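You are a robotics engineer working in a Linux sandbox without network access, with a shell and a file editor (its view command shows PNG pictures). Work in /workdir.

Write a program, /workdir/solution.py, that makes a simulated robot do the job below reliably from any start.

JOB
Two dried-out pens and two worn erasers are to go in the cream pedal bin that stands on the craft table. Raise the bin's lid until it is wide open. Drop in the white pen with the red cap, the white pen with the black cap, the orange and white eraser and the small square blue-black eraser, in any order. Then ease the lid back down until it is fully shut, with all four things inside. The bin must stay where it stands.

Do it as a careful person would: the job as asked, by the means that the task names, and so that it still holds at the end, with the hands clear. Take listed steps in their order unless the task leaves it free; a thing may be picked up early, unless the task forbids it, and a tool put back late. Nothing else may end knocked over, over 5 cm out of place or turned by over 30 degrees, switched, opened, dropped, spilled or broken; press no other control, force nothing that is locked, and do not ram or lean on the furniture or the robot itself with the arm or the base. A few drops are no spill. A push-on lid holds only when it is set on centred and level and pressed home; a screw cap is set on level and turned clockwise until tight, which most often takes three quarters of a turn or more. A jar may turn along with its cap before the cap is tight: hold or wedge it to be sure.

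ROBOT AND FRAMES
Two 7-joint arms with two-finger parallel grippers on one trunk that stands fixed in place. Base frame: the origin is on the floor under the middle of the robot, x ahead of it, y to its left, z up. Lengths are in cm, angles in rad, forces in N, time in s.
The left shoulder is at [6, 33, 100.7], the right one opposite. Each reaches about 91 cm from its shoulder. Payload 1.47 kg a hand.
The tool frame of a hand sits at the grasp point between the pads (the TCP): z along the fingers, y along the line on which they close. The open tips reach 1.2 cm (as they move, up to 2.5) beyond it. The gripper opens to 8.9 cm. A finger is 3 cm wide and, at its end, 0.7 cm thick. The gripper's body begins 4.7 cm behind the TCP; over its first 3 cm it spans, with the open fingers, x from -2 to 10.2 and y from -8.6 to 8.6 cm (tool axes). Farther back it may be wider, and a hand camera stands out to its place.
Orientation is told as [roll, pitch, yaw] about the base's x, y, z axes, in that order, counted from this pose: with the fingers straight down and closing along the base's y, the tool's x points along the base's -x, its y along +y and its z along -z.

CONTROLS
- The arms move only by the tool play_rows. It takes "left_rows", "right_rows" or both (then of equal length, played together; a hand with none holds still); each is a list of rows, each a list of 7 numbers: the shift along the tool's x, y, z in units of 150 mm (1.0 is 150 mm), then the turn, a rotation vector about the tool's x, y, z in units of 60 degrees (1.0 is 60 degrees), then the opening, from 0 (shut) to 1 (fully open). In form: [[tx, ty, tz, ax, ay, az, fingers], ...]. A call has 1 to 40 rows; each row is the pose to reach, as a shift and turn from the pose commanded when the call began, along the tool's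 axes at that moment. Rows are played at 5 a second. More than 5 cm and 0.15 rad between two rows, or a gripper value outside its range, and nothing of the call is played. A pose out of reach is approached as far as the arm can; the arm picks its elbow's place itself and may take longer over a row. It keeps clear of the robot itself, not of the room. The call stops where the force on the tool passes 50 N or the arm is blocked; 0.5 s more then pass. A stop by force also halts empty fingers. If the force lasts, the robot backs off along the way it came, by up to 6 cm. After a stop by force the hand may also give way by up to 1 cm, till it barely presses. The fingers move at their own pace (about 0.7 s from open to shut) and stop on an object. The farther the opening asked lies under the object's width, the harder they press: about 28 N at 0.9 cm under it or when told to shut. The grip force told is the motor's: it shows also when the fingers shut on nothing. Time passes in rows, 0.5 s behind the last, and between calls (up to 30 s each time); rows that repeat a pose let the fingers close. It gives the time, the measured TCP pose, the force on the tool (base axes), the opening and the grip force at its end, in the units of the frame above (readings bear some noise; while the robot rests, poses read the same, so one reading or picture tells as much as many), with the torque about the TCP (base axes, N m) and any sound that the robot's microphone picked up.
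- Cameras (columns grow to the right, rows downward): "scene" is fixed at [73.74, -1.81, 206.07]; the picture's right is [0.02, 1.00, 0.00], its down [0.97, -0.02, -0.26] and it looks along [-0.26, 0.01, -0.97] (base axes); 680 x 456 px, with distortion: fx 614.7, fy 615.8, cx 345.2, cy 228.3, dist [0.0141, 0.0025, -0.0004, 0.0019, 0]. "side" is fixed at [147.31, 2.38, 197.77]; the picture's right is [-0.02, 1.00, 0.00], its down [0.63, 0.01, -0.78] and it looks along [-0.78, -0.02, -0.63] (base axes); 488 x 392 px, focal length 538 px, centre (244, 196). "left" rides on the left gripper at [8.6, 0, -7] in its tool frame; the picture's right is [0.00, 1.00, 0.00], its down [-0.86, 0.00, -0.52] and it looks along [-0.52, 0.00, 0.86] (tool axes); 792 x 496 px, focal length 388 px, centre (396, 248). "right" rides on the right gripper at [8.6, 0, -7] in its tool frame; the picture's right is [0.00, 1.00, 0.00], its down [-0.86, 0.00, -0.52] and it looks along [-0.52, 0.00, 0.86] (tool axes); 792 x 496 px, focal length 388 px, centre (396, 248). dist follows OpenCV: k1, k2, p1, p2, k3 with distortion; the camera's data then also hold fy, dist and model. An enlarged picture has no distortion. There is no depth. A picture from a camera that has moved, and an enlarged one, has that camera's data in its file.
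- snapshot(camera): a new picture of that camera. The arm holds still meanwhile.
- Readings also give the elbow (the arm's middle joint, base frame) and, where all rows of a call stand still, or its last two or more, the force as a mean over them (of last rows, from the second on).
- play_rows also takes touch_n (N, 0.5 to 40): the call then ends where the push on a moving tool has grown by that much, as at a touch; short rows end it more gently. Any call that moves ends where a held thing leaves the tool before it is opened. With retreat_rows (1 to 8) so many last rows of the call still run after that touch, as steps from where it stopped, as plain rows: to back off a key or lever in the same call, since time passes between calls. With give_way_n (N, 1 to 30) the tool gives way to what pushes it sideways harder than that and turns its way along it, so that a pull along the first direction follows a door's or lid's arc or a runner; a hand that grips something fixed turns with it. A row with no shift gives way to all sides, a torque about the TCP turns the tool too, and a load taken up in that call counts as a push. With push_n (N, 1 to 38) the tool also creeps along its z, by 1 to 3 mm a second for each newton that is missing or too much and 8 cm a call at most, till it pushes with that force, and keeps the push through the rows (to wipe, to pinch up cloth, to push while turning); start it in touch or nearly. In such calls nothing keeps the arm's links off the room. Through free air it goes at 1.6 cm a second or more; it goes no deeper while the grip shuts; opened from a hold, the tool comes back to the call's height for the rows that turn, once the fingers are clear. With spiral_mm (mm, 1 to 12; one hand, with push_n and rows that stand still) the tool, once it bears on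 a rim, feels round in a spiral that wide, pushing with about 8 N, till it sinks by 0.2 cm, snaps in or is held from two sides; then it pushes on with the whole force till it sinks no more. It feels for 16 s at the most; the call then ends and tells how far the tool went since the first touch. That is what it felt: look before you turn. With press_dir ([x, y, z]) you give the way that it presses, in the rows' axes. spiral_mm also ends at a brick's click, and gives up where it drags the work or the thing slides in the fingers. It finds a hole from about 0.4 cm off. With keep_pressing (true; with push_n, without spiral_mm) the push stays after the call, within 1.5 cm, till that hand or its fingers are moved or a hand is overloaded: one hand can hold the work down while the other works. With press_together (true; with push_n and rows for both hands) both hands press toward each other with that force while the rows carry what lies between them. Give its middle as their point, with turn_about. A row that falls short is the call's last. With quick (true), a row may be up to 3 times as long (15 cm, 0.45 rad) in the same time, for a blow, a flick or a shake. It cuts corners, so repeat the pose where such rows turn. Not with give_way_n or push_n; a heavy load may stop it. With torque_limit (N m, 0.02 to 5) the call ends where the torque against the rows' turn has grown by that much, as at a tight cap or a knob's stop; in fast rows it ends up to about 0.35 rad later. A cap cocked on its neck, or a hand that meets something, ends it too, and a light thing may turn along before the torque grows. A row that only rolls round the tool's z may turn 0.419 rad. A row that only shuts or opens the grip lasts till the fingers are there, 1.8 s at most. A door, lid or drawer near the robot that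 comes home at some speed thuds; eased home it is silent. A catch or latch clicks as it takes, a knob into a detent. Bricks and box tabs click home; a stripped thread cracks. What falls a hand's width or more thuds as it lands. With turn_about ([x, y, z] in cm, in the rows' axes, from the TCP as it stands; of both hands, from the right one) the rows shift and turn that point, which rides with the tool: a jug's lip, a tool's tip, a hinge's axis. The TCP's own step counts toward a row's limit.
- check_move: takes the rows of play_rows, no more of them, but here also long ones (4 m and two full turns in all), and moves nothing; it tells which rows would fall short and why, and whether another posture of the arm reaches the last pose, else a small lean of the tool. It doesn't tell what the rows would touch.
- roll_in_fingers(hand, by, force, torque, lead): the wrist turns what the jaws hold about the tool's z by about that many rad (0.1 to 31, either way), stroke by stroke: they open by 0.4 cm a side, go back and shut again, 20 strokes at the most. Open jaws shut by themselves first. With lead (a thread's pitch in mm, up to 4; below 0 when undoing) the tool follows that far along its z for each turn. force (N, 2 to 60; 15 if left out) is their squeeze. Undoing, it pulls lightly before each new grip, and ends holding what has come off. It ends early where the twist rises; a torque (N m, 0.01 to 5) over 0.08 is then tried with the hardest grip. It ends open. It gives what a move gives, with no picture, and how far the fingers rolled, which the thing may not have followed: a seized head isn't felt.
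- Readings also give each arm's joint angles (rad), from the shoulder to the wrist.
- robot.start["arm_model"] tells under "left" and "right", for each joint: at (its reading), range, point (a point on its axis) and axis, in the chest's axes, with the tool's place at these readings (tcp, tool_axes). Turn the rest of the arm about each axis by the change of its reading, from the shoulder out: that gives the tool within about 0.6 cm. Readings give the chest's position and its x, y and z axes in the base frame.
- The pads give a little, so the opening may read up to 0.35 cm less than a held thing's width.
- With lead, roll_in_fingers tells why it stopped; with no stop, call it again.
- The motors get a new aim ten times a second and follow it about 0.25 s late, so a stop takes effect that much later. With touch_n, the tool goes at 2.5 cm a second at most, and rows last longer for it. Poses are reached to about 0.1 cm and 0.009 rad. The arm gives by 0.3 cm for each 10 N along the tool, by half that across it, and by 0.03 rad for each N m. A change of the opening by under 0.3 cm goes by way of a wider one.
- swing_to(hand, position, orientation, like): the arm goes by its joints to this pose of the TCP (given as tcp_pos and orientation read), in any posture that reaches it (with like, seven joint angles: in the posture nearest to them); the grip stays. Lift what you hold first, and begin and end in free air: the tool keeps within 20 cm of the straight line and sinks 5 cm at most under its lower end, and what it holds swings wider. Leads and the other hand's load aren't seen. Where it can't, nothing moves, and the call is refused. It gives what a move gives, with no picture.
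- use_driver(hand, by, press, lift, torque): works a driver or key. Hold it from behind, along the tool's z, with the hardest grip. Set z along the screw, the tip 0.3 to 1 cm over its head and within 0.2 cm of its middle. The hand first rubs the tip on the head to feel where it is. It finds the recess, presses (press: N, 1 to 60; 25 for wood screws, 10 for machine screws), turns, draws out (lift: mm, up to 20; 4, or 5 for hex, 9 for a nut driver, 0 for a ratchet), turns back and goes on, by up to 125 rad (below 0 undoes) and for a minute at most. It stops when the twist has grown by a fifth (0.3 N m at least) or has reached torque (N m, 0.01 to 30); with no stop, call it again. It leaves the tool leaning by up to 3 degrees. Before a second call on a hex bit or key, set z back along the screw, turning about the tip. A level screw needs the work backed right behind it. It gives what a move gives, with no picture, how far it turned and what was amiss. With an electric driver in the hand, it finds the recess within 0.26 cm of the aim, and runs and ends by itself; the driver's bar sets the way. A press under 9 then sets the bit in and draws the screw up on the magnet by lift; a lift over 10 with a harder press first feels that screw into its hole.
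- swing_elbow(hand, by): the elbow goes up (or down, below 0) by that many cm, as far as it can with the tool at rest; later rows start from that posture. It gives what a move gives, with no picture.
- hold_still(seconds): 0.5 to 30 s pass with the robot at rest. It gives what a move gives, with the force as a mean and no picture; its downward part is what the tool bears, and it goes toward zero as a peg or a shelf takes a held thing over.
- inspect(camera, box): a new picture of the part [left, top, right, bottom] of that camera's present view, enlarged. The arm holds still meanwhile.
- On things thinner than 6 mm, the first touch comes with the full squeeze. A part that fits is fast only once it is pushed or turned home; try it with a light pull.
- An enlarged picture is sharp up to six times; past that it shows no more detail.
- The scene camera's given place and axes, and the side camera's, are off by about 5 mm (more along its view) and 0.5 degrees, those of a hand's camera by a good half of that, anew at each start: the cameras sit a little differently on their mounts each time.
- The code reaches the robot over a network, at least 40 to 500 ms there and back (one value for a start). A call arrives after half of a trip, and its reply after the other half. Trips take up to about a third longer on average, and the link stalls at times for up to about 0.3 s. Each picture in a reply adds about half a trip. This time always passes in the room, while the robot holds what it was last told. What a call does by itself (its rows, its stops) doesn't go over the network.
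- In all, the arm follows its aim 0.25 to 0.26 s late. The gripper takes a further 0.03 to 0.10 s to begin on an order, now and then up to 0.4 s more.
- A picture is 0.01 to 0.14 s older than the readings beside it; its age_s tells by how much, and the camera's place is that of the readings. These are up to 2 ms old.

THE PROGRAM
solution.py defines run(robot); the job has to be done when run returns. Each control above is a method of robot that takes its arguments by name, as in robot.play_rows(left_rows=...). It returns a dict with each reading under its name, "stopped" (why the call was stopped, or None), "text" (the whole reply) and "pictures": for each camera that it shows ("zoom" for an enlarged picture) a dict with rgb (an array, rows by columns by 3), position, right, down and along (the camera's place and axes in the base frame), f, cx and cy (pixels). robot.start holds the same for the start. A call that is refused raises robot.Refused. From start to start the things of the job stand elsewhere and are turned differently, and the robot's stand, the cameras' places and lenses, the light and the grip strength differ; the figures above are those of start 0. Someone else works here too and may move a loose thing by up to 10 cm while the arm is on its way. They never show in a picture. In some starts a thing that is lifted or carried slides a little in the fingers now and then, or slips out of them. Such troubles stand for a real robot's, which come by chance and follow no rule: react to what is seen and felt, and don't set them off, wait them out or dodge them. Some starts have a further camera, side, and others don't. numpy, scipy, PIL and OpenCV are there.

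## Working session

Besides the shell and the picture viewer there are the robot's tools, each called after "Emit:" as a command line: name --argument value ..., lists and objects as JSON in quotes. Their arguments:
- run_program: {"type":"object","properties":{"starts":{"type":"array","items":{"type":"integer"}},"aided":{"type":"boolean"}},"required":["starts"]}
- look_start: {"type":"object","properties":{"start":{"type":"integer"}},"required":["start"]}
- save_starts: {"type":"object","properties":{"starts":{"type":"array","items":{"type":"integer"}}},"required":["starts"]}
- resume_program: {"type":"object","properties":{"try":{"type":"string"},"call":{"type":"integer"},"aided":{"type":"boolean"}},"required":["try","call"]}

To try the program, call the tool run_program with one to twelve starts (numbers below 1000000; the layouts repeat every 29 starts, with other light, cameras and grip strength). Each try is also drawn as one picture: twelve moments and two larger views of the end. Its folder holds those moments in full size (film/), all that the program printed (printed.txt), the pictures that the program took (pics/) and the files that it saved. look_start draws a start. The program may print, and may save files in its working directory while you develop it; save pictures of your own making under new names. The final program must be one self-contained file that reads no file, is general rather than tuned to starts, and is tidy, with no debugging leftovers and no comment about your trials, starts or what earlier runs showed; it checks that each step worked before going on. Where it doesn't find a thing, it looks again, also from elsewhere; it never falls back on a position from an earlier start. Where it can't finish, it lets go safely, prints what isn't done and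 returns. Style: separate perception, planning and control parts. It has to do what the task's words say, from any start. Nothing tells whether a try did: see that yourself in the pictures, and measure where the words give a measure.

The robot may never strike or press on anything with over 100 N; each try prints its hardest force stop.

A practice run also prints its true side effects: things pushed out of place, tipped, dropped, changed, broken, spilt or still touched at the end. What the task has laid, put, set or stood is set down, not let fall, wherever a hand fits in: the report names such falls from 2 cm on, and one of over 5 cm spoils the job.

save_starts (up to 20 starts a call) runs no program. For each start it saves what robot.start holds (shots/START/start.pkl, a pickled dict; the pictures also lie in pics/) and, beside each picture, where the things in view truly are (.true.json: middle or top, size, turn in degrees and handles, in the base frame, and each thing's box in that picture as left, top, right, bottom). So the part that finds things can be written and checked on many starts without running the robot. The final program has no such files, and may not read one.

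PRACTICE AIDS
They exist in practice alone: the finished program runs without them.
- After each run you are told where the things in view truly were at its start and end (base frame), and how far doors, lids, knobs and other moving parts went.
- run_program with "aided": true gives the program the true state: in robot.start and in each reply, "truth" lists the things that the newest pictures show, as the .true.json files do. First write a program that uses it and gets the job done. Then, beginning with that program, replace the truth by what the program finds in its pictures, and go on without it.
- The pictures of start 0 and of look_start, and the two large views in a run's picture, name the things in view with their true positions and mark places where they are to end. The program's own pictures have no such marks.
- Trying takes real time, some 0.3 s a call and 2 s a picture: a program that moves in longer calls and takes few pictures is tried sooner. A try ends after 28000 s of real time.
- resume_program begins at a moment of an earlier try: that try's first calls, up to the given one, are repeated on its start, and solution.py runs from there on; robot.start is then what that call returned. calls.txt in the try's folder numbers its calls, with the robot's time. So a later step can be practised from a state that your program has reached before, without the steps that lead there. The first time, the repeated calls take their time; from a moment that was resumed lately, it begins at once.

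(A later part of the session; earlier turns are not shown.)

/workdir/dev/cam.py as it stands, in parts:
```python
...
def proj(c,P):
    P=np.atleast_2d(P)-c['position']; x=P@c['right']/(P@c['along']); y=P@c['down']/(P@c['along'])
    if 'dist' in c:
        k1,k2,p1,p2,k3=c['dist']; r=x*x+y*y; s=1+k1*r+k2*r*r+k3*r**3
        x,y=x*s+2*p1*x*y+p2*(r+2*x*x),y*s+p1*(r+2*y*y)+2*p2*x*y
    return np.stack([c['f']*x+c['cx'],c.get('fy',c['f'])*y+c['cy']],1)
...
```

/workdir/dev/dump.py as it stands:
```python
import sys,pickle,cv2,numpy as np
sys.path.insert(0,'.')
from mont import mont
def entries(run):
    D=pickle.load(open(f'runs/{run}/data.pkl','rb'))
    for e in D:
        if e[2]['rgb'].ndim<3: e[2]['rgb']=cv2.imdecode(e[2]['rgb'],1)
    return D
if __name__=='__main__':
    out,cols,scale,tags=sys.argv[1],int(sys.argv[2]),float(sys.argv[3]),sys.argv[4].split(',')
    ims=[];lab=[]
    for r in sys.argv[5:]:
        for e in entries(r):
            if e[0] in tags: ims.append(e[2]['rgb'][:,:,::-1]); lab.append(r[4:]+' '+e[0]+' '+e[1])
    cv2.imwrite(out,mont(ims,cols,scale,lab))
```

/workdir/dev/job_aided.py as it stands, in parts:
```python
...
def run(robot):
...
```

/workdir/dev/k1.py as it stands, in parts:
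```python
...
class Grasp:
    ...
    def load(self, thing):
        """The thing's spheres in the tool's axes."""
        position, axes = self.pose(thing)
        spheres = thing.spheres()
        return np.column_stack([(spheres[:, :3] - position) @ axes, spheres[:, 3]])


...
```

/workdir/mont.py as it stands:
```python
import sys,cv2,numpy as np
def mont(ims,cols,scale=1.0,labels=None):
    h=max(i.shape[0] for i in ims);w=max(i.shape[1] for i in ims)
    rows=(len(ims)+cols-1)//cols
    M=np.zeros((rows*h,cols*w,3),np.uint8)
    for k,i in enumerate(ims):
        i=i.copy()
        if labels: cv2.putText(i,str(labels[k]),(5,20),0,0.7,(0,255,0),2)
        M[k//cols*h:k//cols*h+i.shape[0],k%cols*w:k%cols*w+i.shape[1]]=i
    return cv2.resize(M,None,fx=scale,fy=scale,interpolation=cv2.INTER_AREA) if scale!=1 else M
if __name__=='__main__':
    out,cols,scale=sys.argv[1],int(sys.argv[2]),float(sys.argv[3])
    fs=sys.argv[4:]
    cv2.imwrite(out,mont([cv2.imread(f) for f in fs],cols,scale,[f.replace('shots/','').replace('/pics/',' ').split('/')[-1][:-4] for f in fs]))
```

View /workdir/view/m_a.png

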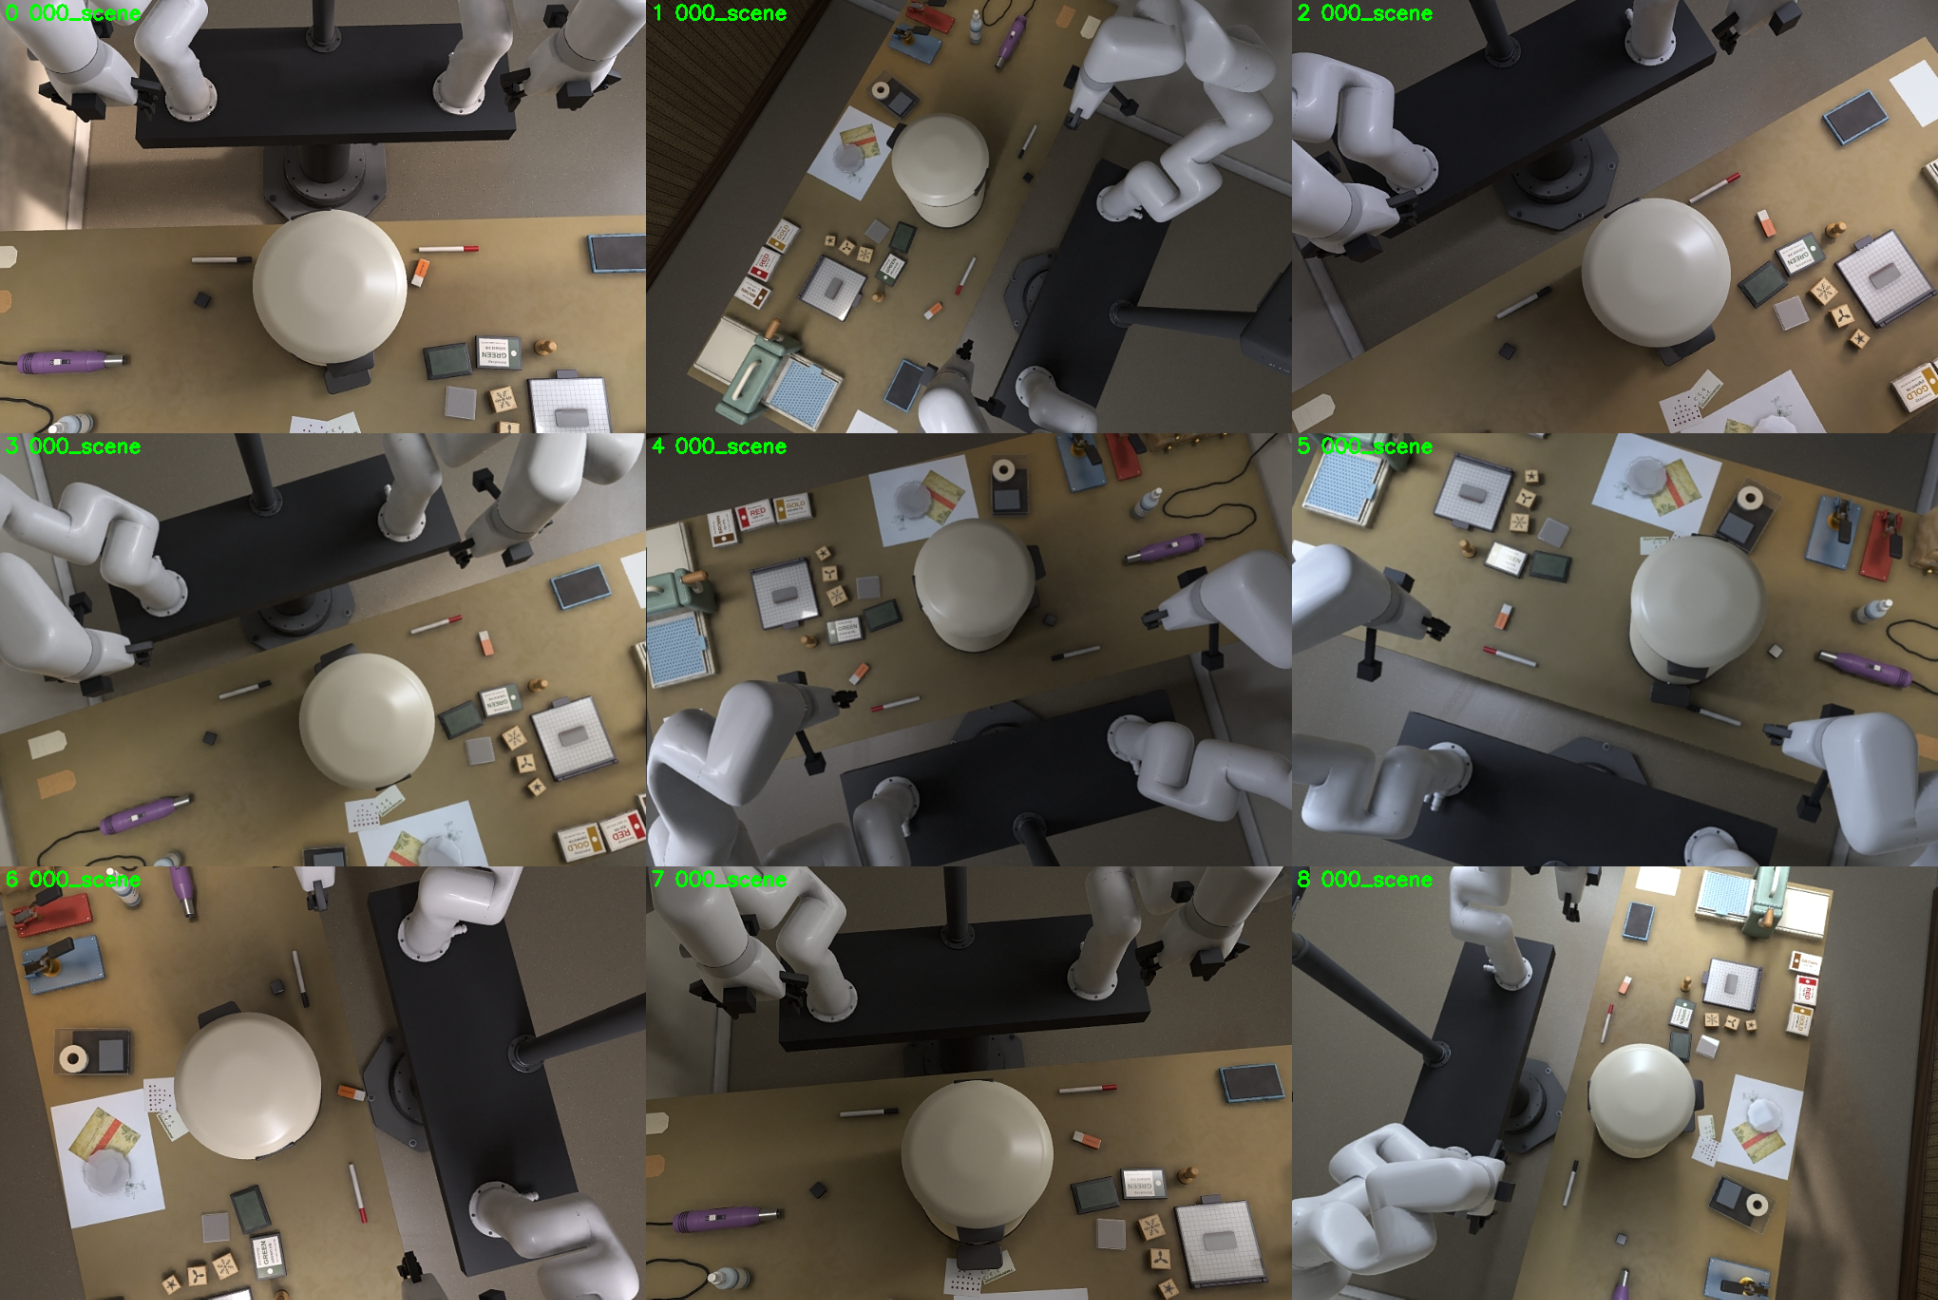

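View /workdir/view/m_b.png

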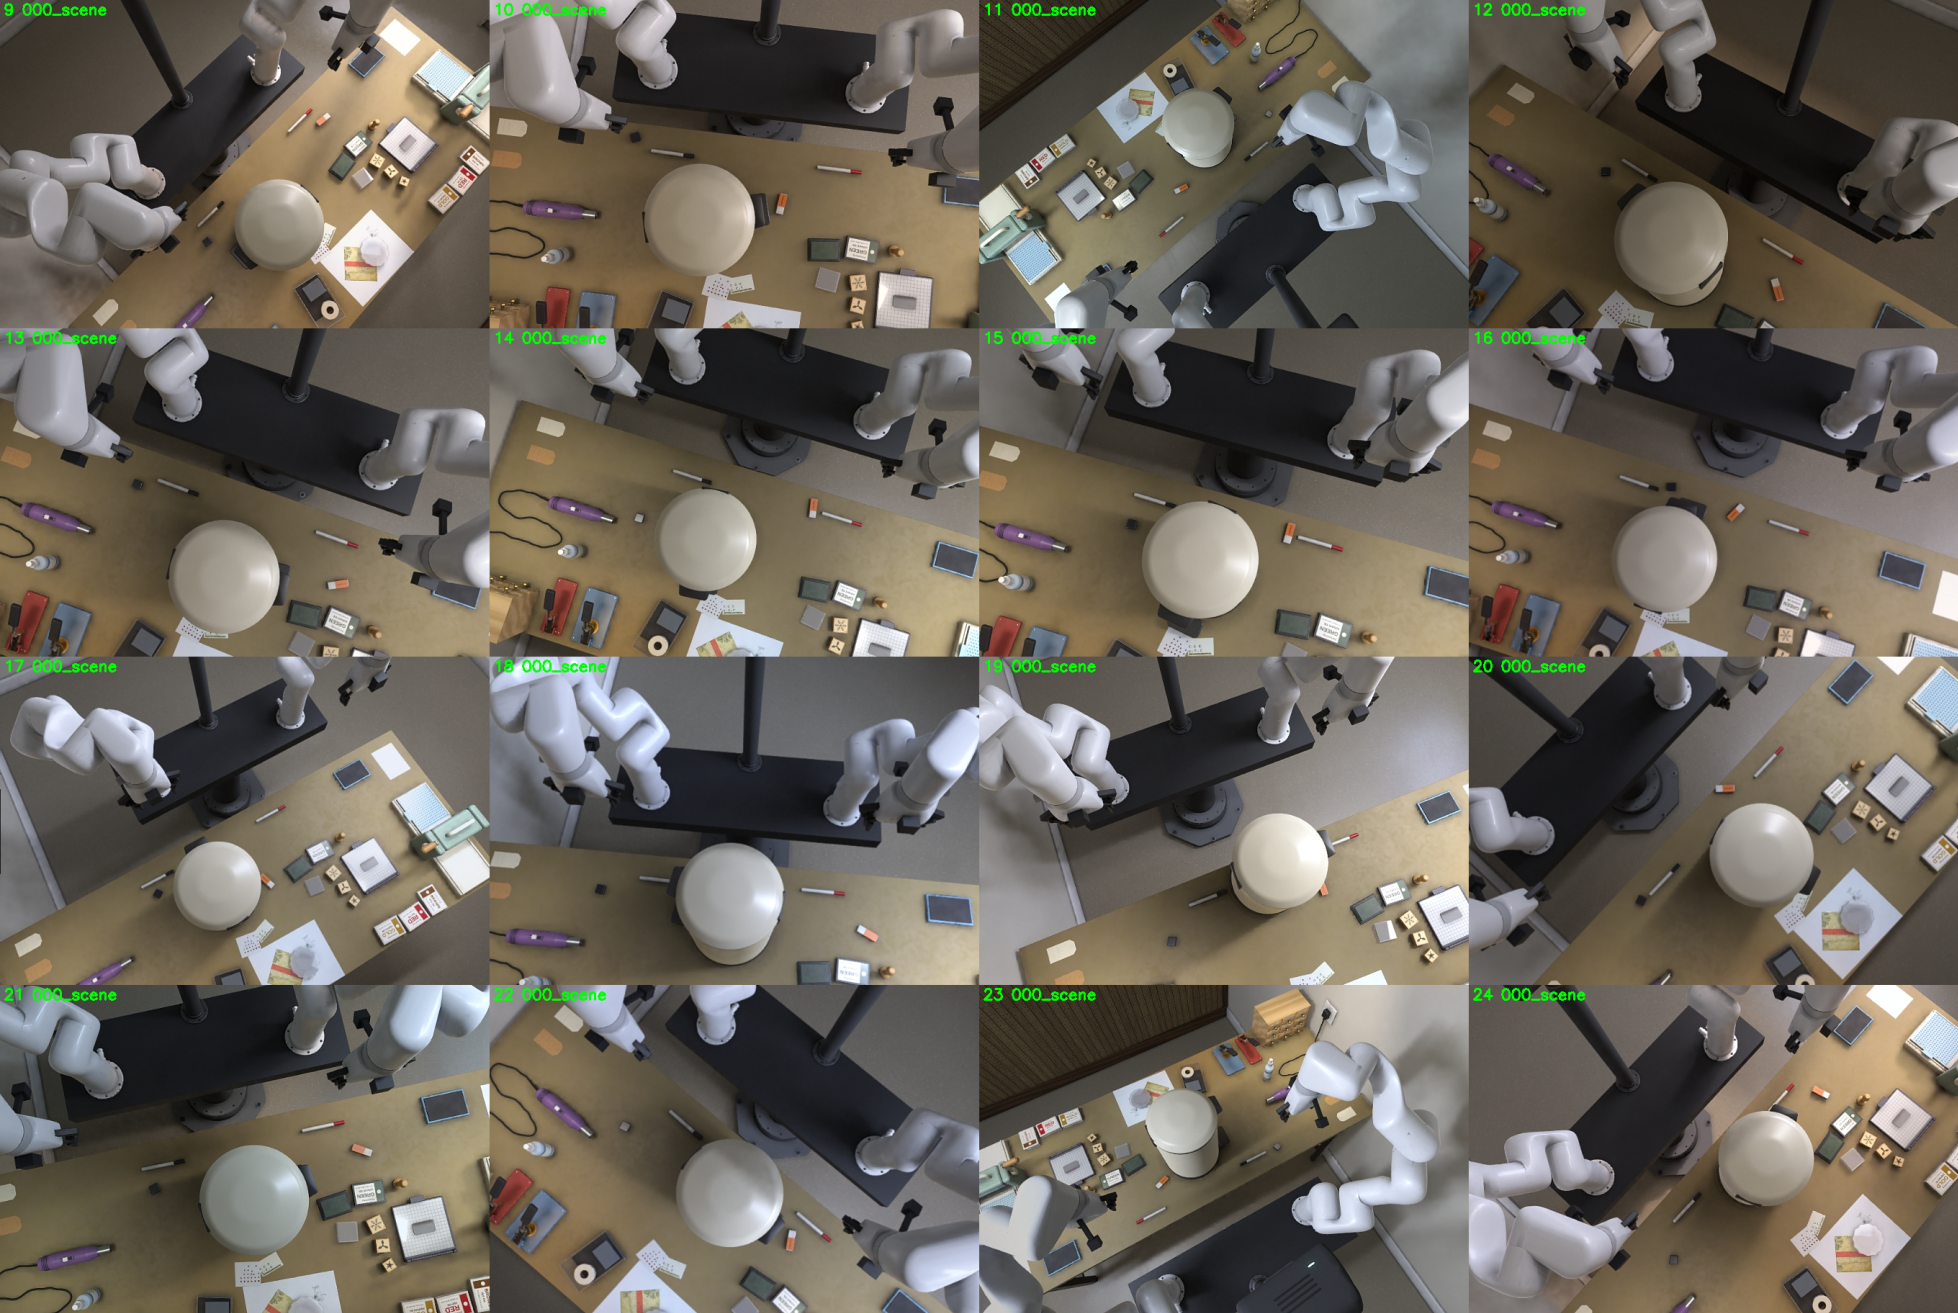

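```bash
cd /workdir && python3 dev/dump.py view/m_a.png 4 0.62 tab 018_start0 018_start10 018_start17 018_start19 018_start22 018_start5 018_start6 018_start9 017_start16 017_start3 014_start26 && python3 mont.py view/m_b.png 4 0.62 $(for s in 0 1 2 3 4 5 6 7 ; do echo shots/$s/pics/000_left.png shots/$s/pics/000_right.png; done)
```

```text
(no output)
```

View /workdir/view/m_a.png

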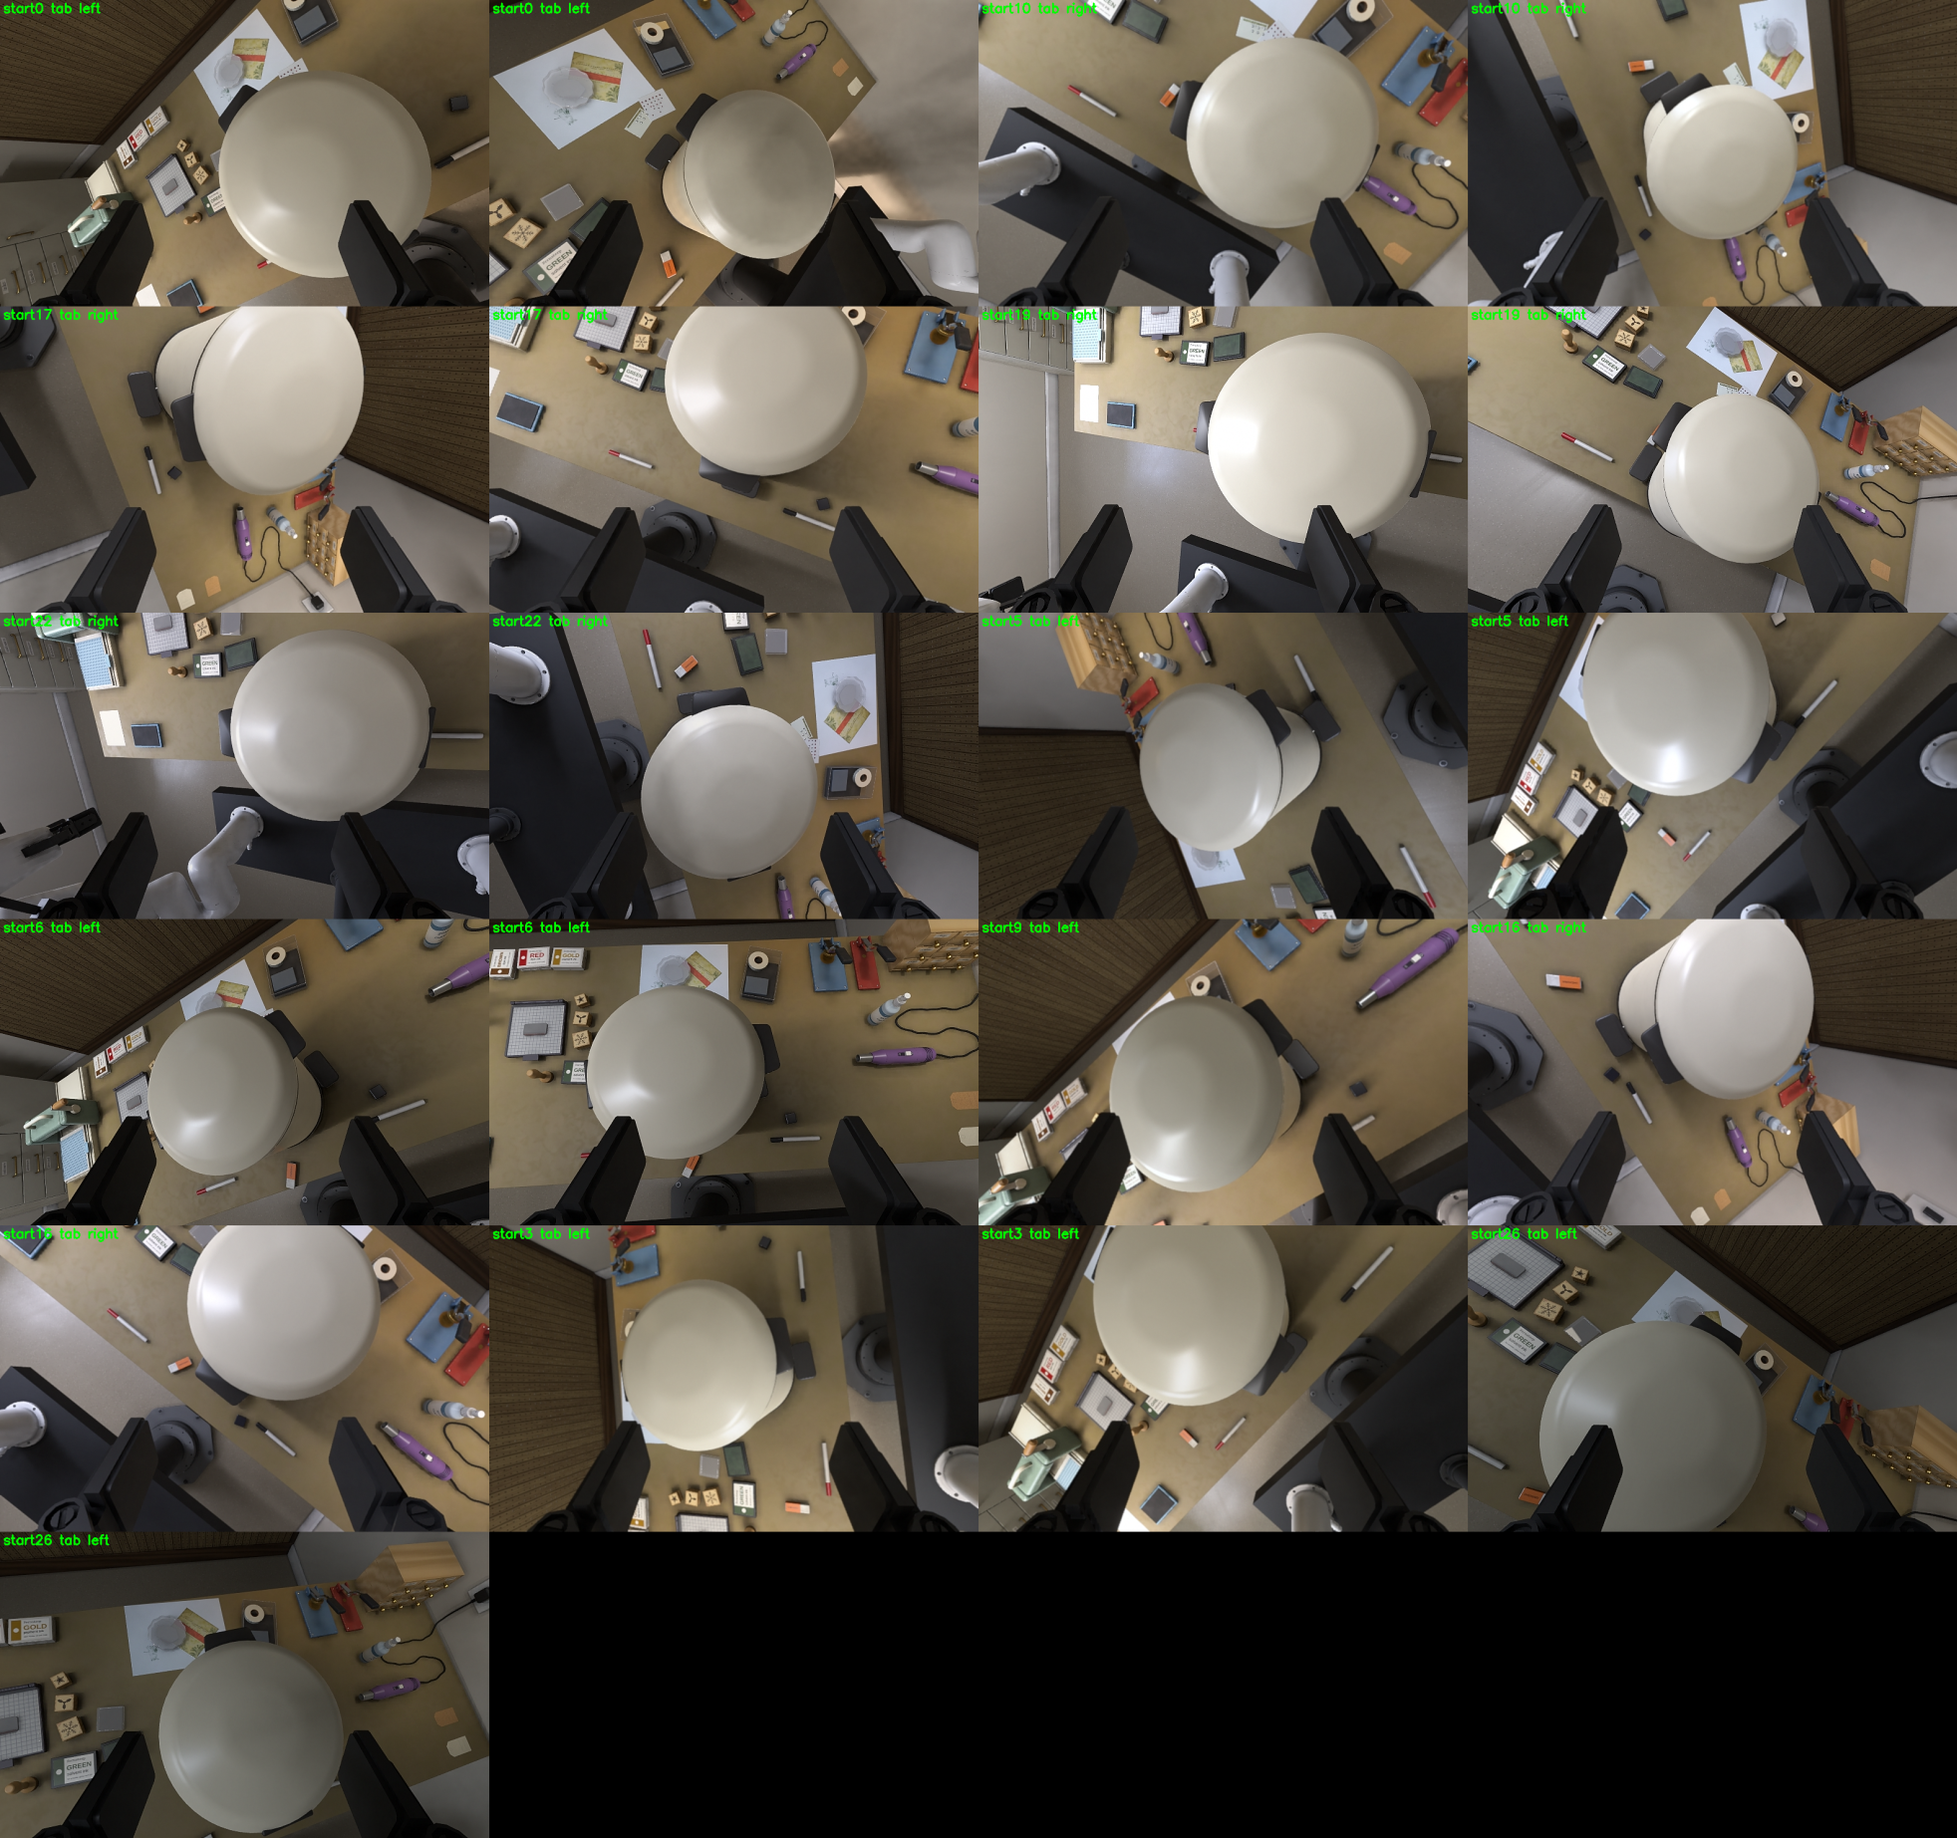

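View /workdir/view/m_b.png

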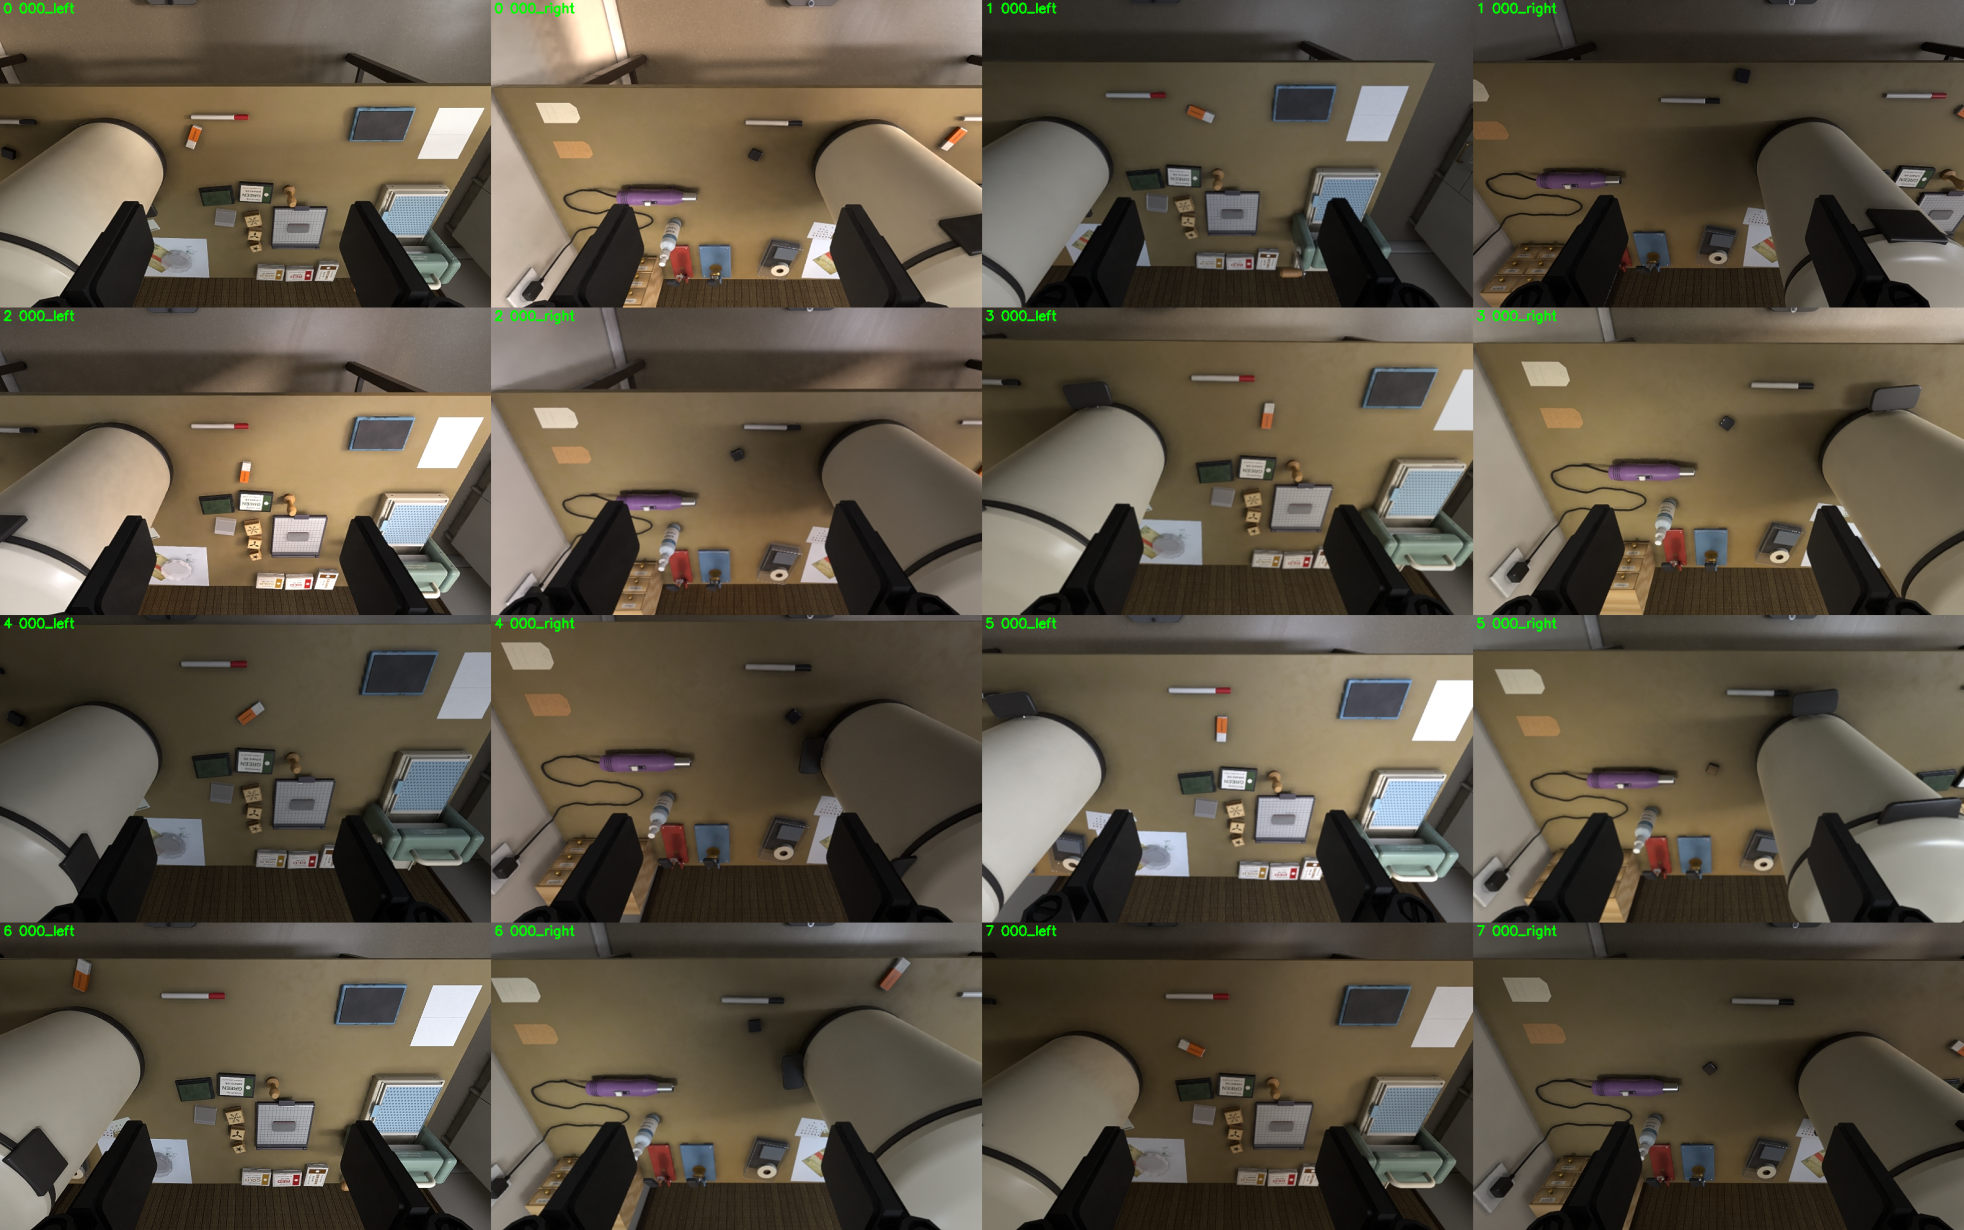

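```bash
cd /workdir && cat > dev/data.py <<'EOF'
"""Labelled pictures for development: (id, tag, camera, picture, truth-by-name, readings, start-dict)."""
import pickle,glob,json,cv2,numpy as np,os,functools
def shot(s):
    st=pickle.load(open(f'/workdir/shots/{s}/start.pkl','rb')); T={}
    for f in glob.glob(f'/workdir/shots/{s}/pics/*.true.json'):
        for t in json.load(open(f))['things']: T[t['name']]=t
    return st,T
def entries(run,tags=None):
    D=pickle.load(open(f'/workdir/runs/{run}/data.pkl','rb')); out=[]
    s=int(run.split('start')[1]); st=shot(s)[0] if os.path.exists(f'/workdir/shots/{s}') else shot(s%29)[0]
    for e in D:
        if tags and e[0] not in tags: continue
        if e[2]['rgb'].ndim<3: e[2]['rgb']=cv2.imdecode(e[2]['rgb'],1)
        R=dict(st); 
        if len(e)>4: R.update(e[4])
        out.append((e[0],e[1],e[2],e[3],R))
    return out
RUNS=['018_start0','018_start10','018_start17','018_start19','018_start22','018_start5','018_start6','018_start9','017_start16','017_start3','014_start26','008_start27']
def bin_of(T):
    l=T['pedal bin lid']; h=np.array(l['handles'][0]); p=np.array(l['pivot']); c=T['pedal bin']['centre']
    return c[0],c[1],np.arctan2(*(h-p)[1::-1])
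EOF
python3 - <<'EOF'
import sys; sys.path.insert(0,'/workdir/dev')
from data import *
st,T=shot(6)
for k,v in T.items(): print(k,v)
for r in RUNS:
    D=entries(r); print(r,len(D),[ (e[0],e[3]['pedal bin lid']['now']) for e in D if e[0] in('fork','after')], len(pickle.load(open(f'/workdir/runs/{r}/data.pkl','rb'))[-1]))
EOF
```

```text
pedal bin lid {'name': 'pedal bin lid', 'centre': [50.8, -4.8, 112.3], 'handles': [[53.0, -18.2, 111.1]], 'moves': 'turns', 'axis': [-0.99, -0.16, 0.0], 'pivot': [48.8, 7.6, 110.9], 'now': -0.0, 'shut_open': [0.0, 94.0], 'box': [0, 356, 83, 496]}
eraser {'name': 'eraser', 'centre': [32.0, -0.7, 76.6], 'size': [6.2, 2.2, 1.2], 'yaw': 151.0, 'tilt': 0, 'foot_top_z': [76.0, 77.2], 'box': [117, 58, 148, 112]}
pedal bin {'name': 'pedal bin', 'centre': [50.8, -4.7, 93.2], 'size': [25.0, 25.0, 34.5], 'yaw': 9.0, 'tilt': 0, 'foot_top_z': [76.0, 110.5], 'box': [0, 135, 234, 466]}
navy eraser block {'name': 'navy eraser block', 'centre': [42.8, -28.7, 76.6], 'size': [2.8, 2.8, 1.2], 'yaw': -174.0, 'tilt': 0, 'foot_top_z': [76.0, 77.2]}
black fine liner {'name': 'black fine liner', 'centre': [37.1, -29.7, 76.6], 'size': [1.1, 1.1, 12.7], 'yaw': 0.0, 'tilt': 90, 'foot_top_z': [75.9, 77.3]}
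red fine liner {'name': 'red fine liner', 'centre': [36.0, 21.4, 76.6], 'size': [1.1, 1.1, 12.7], 'yaw': 0.0, 'tilt': 90, 'foot_top_z': [75.8, 77.4], 'box': [260, 114, 337, 123]}
018_start0 19 [('fork', -0.0), ('after', 94.0)] 5
018_start10 28 [('fork', -0.0), ('after', 94.0), ('fork', 94.0), ('after', -0.0)] 5
018_start17 28 [('fork', -0.0), ('after', 94.0), ('fork', 94.0), ('after', -0.0)] 5
018_start19 36 [('fork', -0.0), ('after', 94.0), ('fork', 94.0), ('after', -0.0)] 5
018_start22 28 [('fork', -0.0), ('after', 94.0), ('fork', 94.0), ('after', -0.0)] 5
018_start5 28 [('fork', -0.0), ('after', 94.0), ('fork', 94.0), ('after', -0.0)] 5
018_start6 28 [('fork', -0.0), ('after', 94.0), ('fork', 94.0), ('after', -0.0)] 5
018_start9 27 [('fork', -0.0), ('after', 94.0), ('fork', 94.0), ('after', -0.0)] 5
017_start16 28 [('fork', -0.0), ('after', 94.0), ('fork', 94.0), ('after', -0.0)] 5
017_start3 32 [('fork', -0.0), ('after', 94.0), ('fork', 94.0), ('after', -0.0)] 5
014_start26 28 [('fork', -0.0), ('after', 94.0), ('fork', 94.0), ('after', -0.0)] 5
008_start27 33 [('fork', -0.0), ('after', 94.0), ('after', 94.0), ('fork', 94.0), ('after', -0.0), ('after', -0.0)] 5
```

```bash
cd /workdir && python3 dev/dump.py view/m_a.png 4 0.62 fork 018_start0 018_start10 018_start17 018_start19 018_start22 018_start5 018_start6 018_start9
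```

```text
(no output)
```

View /workdir/view/m_a.png

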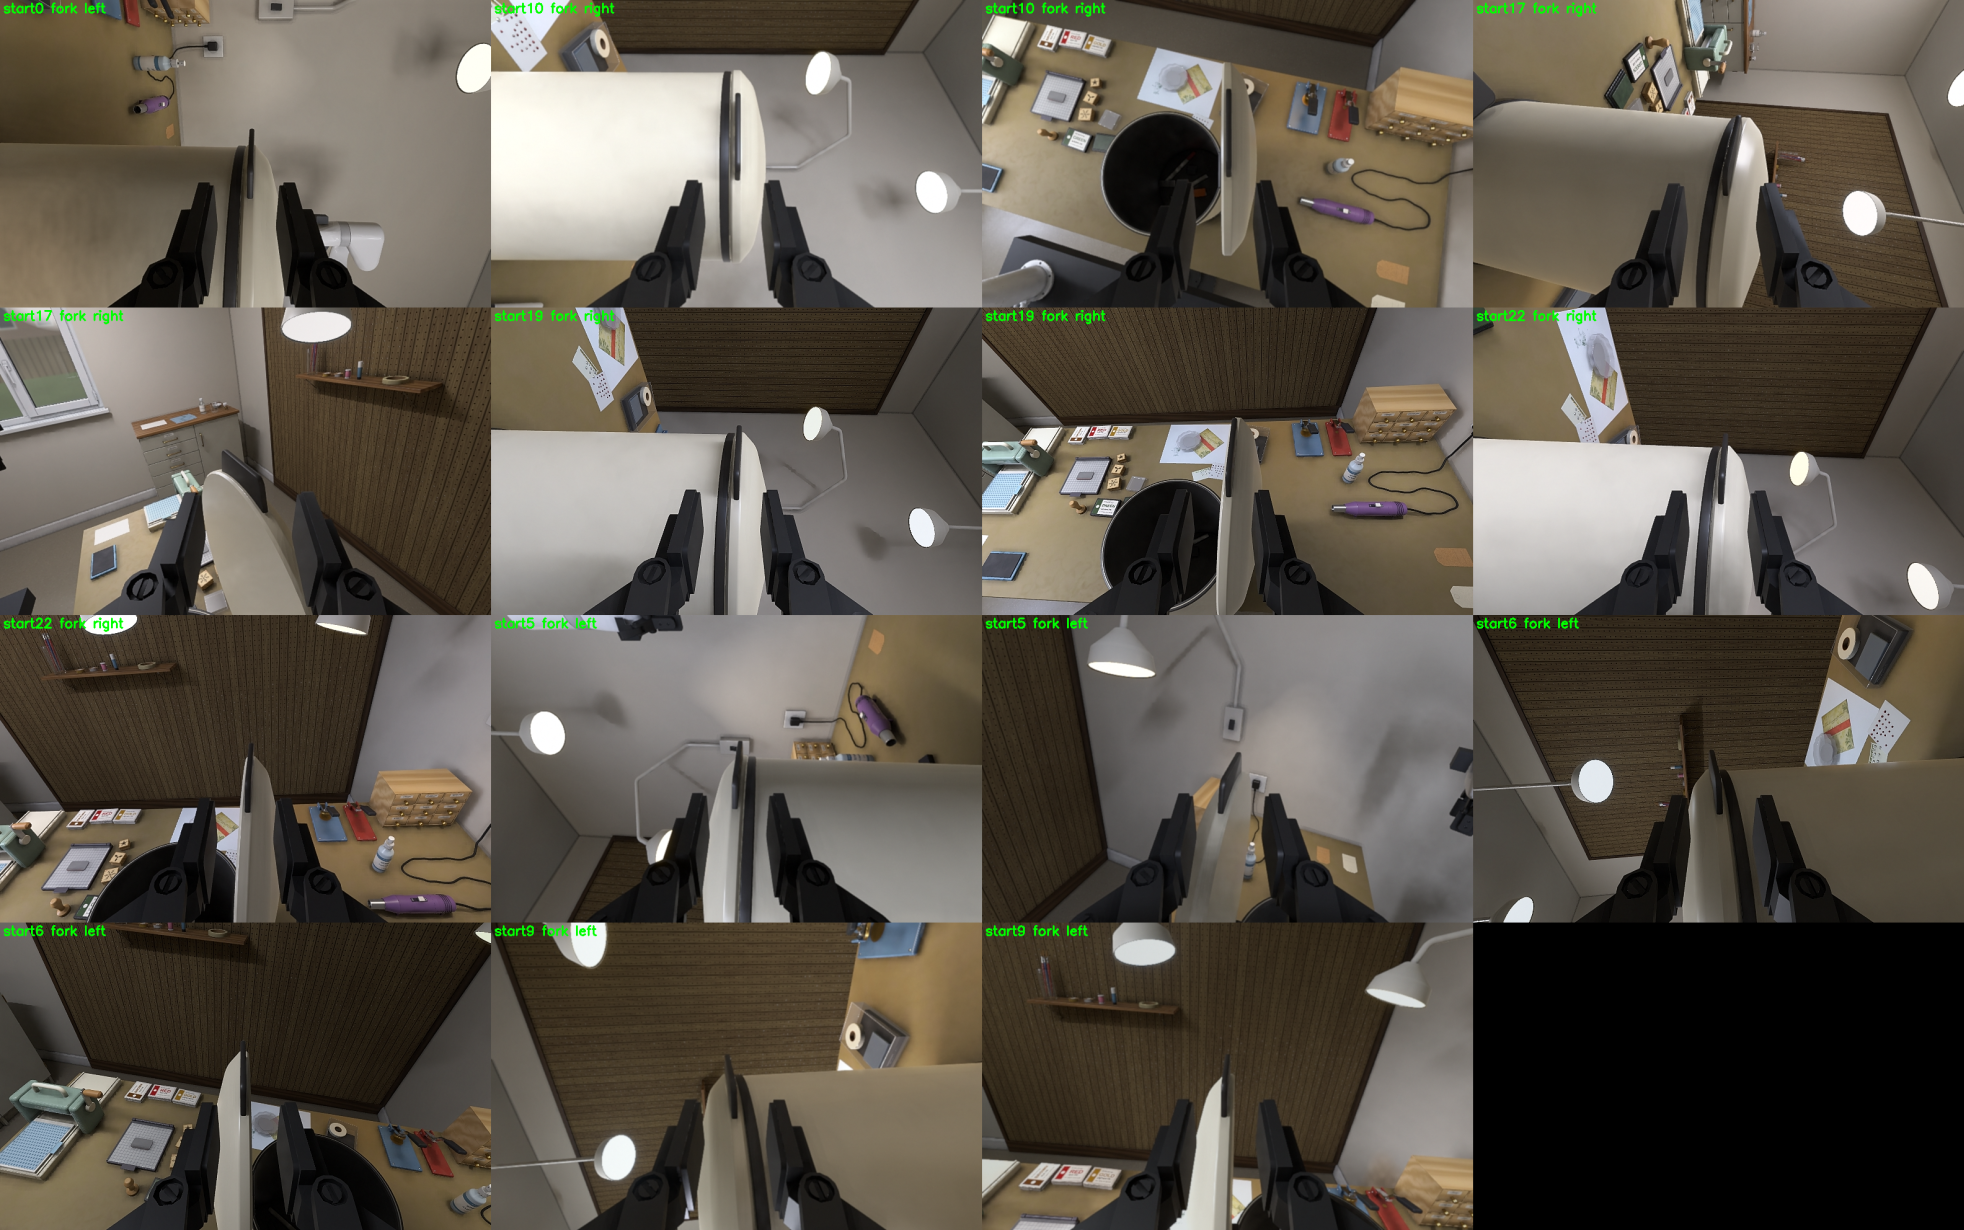

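```bash
cd /workdir && cat > dev/ov3.py <<'EOF'
import sys; sys.path.insert(0,'/workdir/dev'); sys.path.insert(0,'/workdir')
from data import *; from cam import proj; from mont import mont
def draw(p,T,crop=None,k=2):
    x,y,yaw=bin_of(T); c,s=np.cos(yaw),np.sin(yaw); A=np.array([[c,-s,0],[s,c,0],[0,0,1]]); o=np.array([x,y,0])
    im=p['rgb'][:,:,::-1].astype(float); im=np.clip((im/np.percentile(im,97))**.7*255,0,255).astype(np.uint8)
    im=cv2.resize(im,None,fx=k,fy=k,interpolation=cv2.INTER_CUBIC)
    def pts(P,col):
        P=np.array(P,float)@A.T+o
        P=P[(P-p['position'])@p['along']>2]
        for u,v in (proj(p,P)+.0)*k: cv2.circle(im,(int(u),int(v)),1,col,-1)
    a=np.linspace(0,2*np.pi,90)
    ring=lambda r,z:np.c_[r*np.cos(a),r*np.sin(a),np.full(len(a),z)]
    for r,z,col in RINGS: pts(ring(r,z),col)
    def rect(x0,x1,w,z,col,z1=None):
        z1=z if z1 is None else z1
        t=np.linspace(0,1,9)
        pts(np.r_[np.c_[x0+(x1-x0)*t,t*0+w,z+(z1-z)*t],np.c_[x0+(x1-x0)*t,t*0-w,z+(z1-z)*t],np.c_[t*0+x1,w*(2*t-1),t*0+z1],np.c_[t*0+x0,w*(2*t-1),t*0+z]],col)
    for r in RECTS: rect(*r)
    return im
RINGS=[(12.5,76,(0,0,255)),(12.5,78,(0,255,255)),(12.5,109.4,(0,255,0)),(12.5,110.4,(0,0,255)),(12.5,111.4,(255,0,0)),(11,113.3,(255,0,255)),(6,114.8,(0,255,255))]
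RECTS=[(11.8,14.7,4,111.3,(0,255,0)),(12.5,17.5,5,80.4,(0,255,0)),(-13.2,-13.2,4,105,(0,255,0),111.4)]
if __name__=='__main__':
    ims=[]
    for r in ['018_start10','018_start19']:
        e=entries(r,['fork'])[0]; ims.append(draw(e[2],e[3])[200:900,400:1200])
    for s,c in ((6,'left'),(1,'right')):
        st,T=shot(s); im=draw(st['pictures'][c],T); ims.append(im[250:950,:800] if c=='left' else im[250:950,-800:])
    cv2.imwrite('view/m_a.png',mont(ims,2))
EOF
python3 dev/ov3.py
```

```text
(no output)
```

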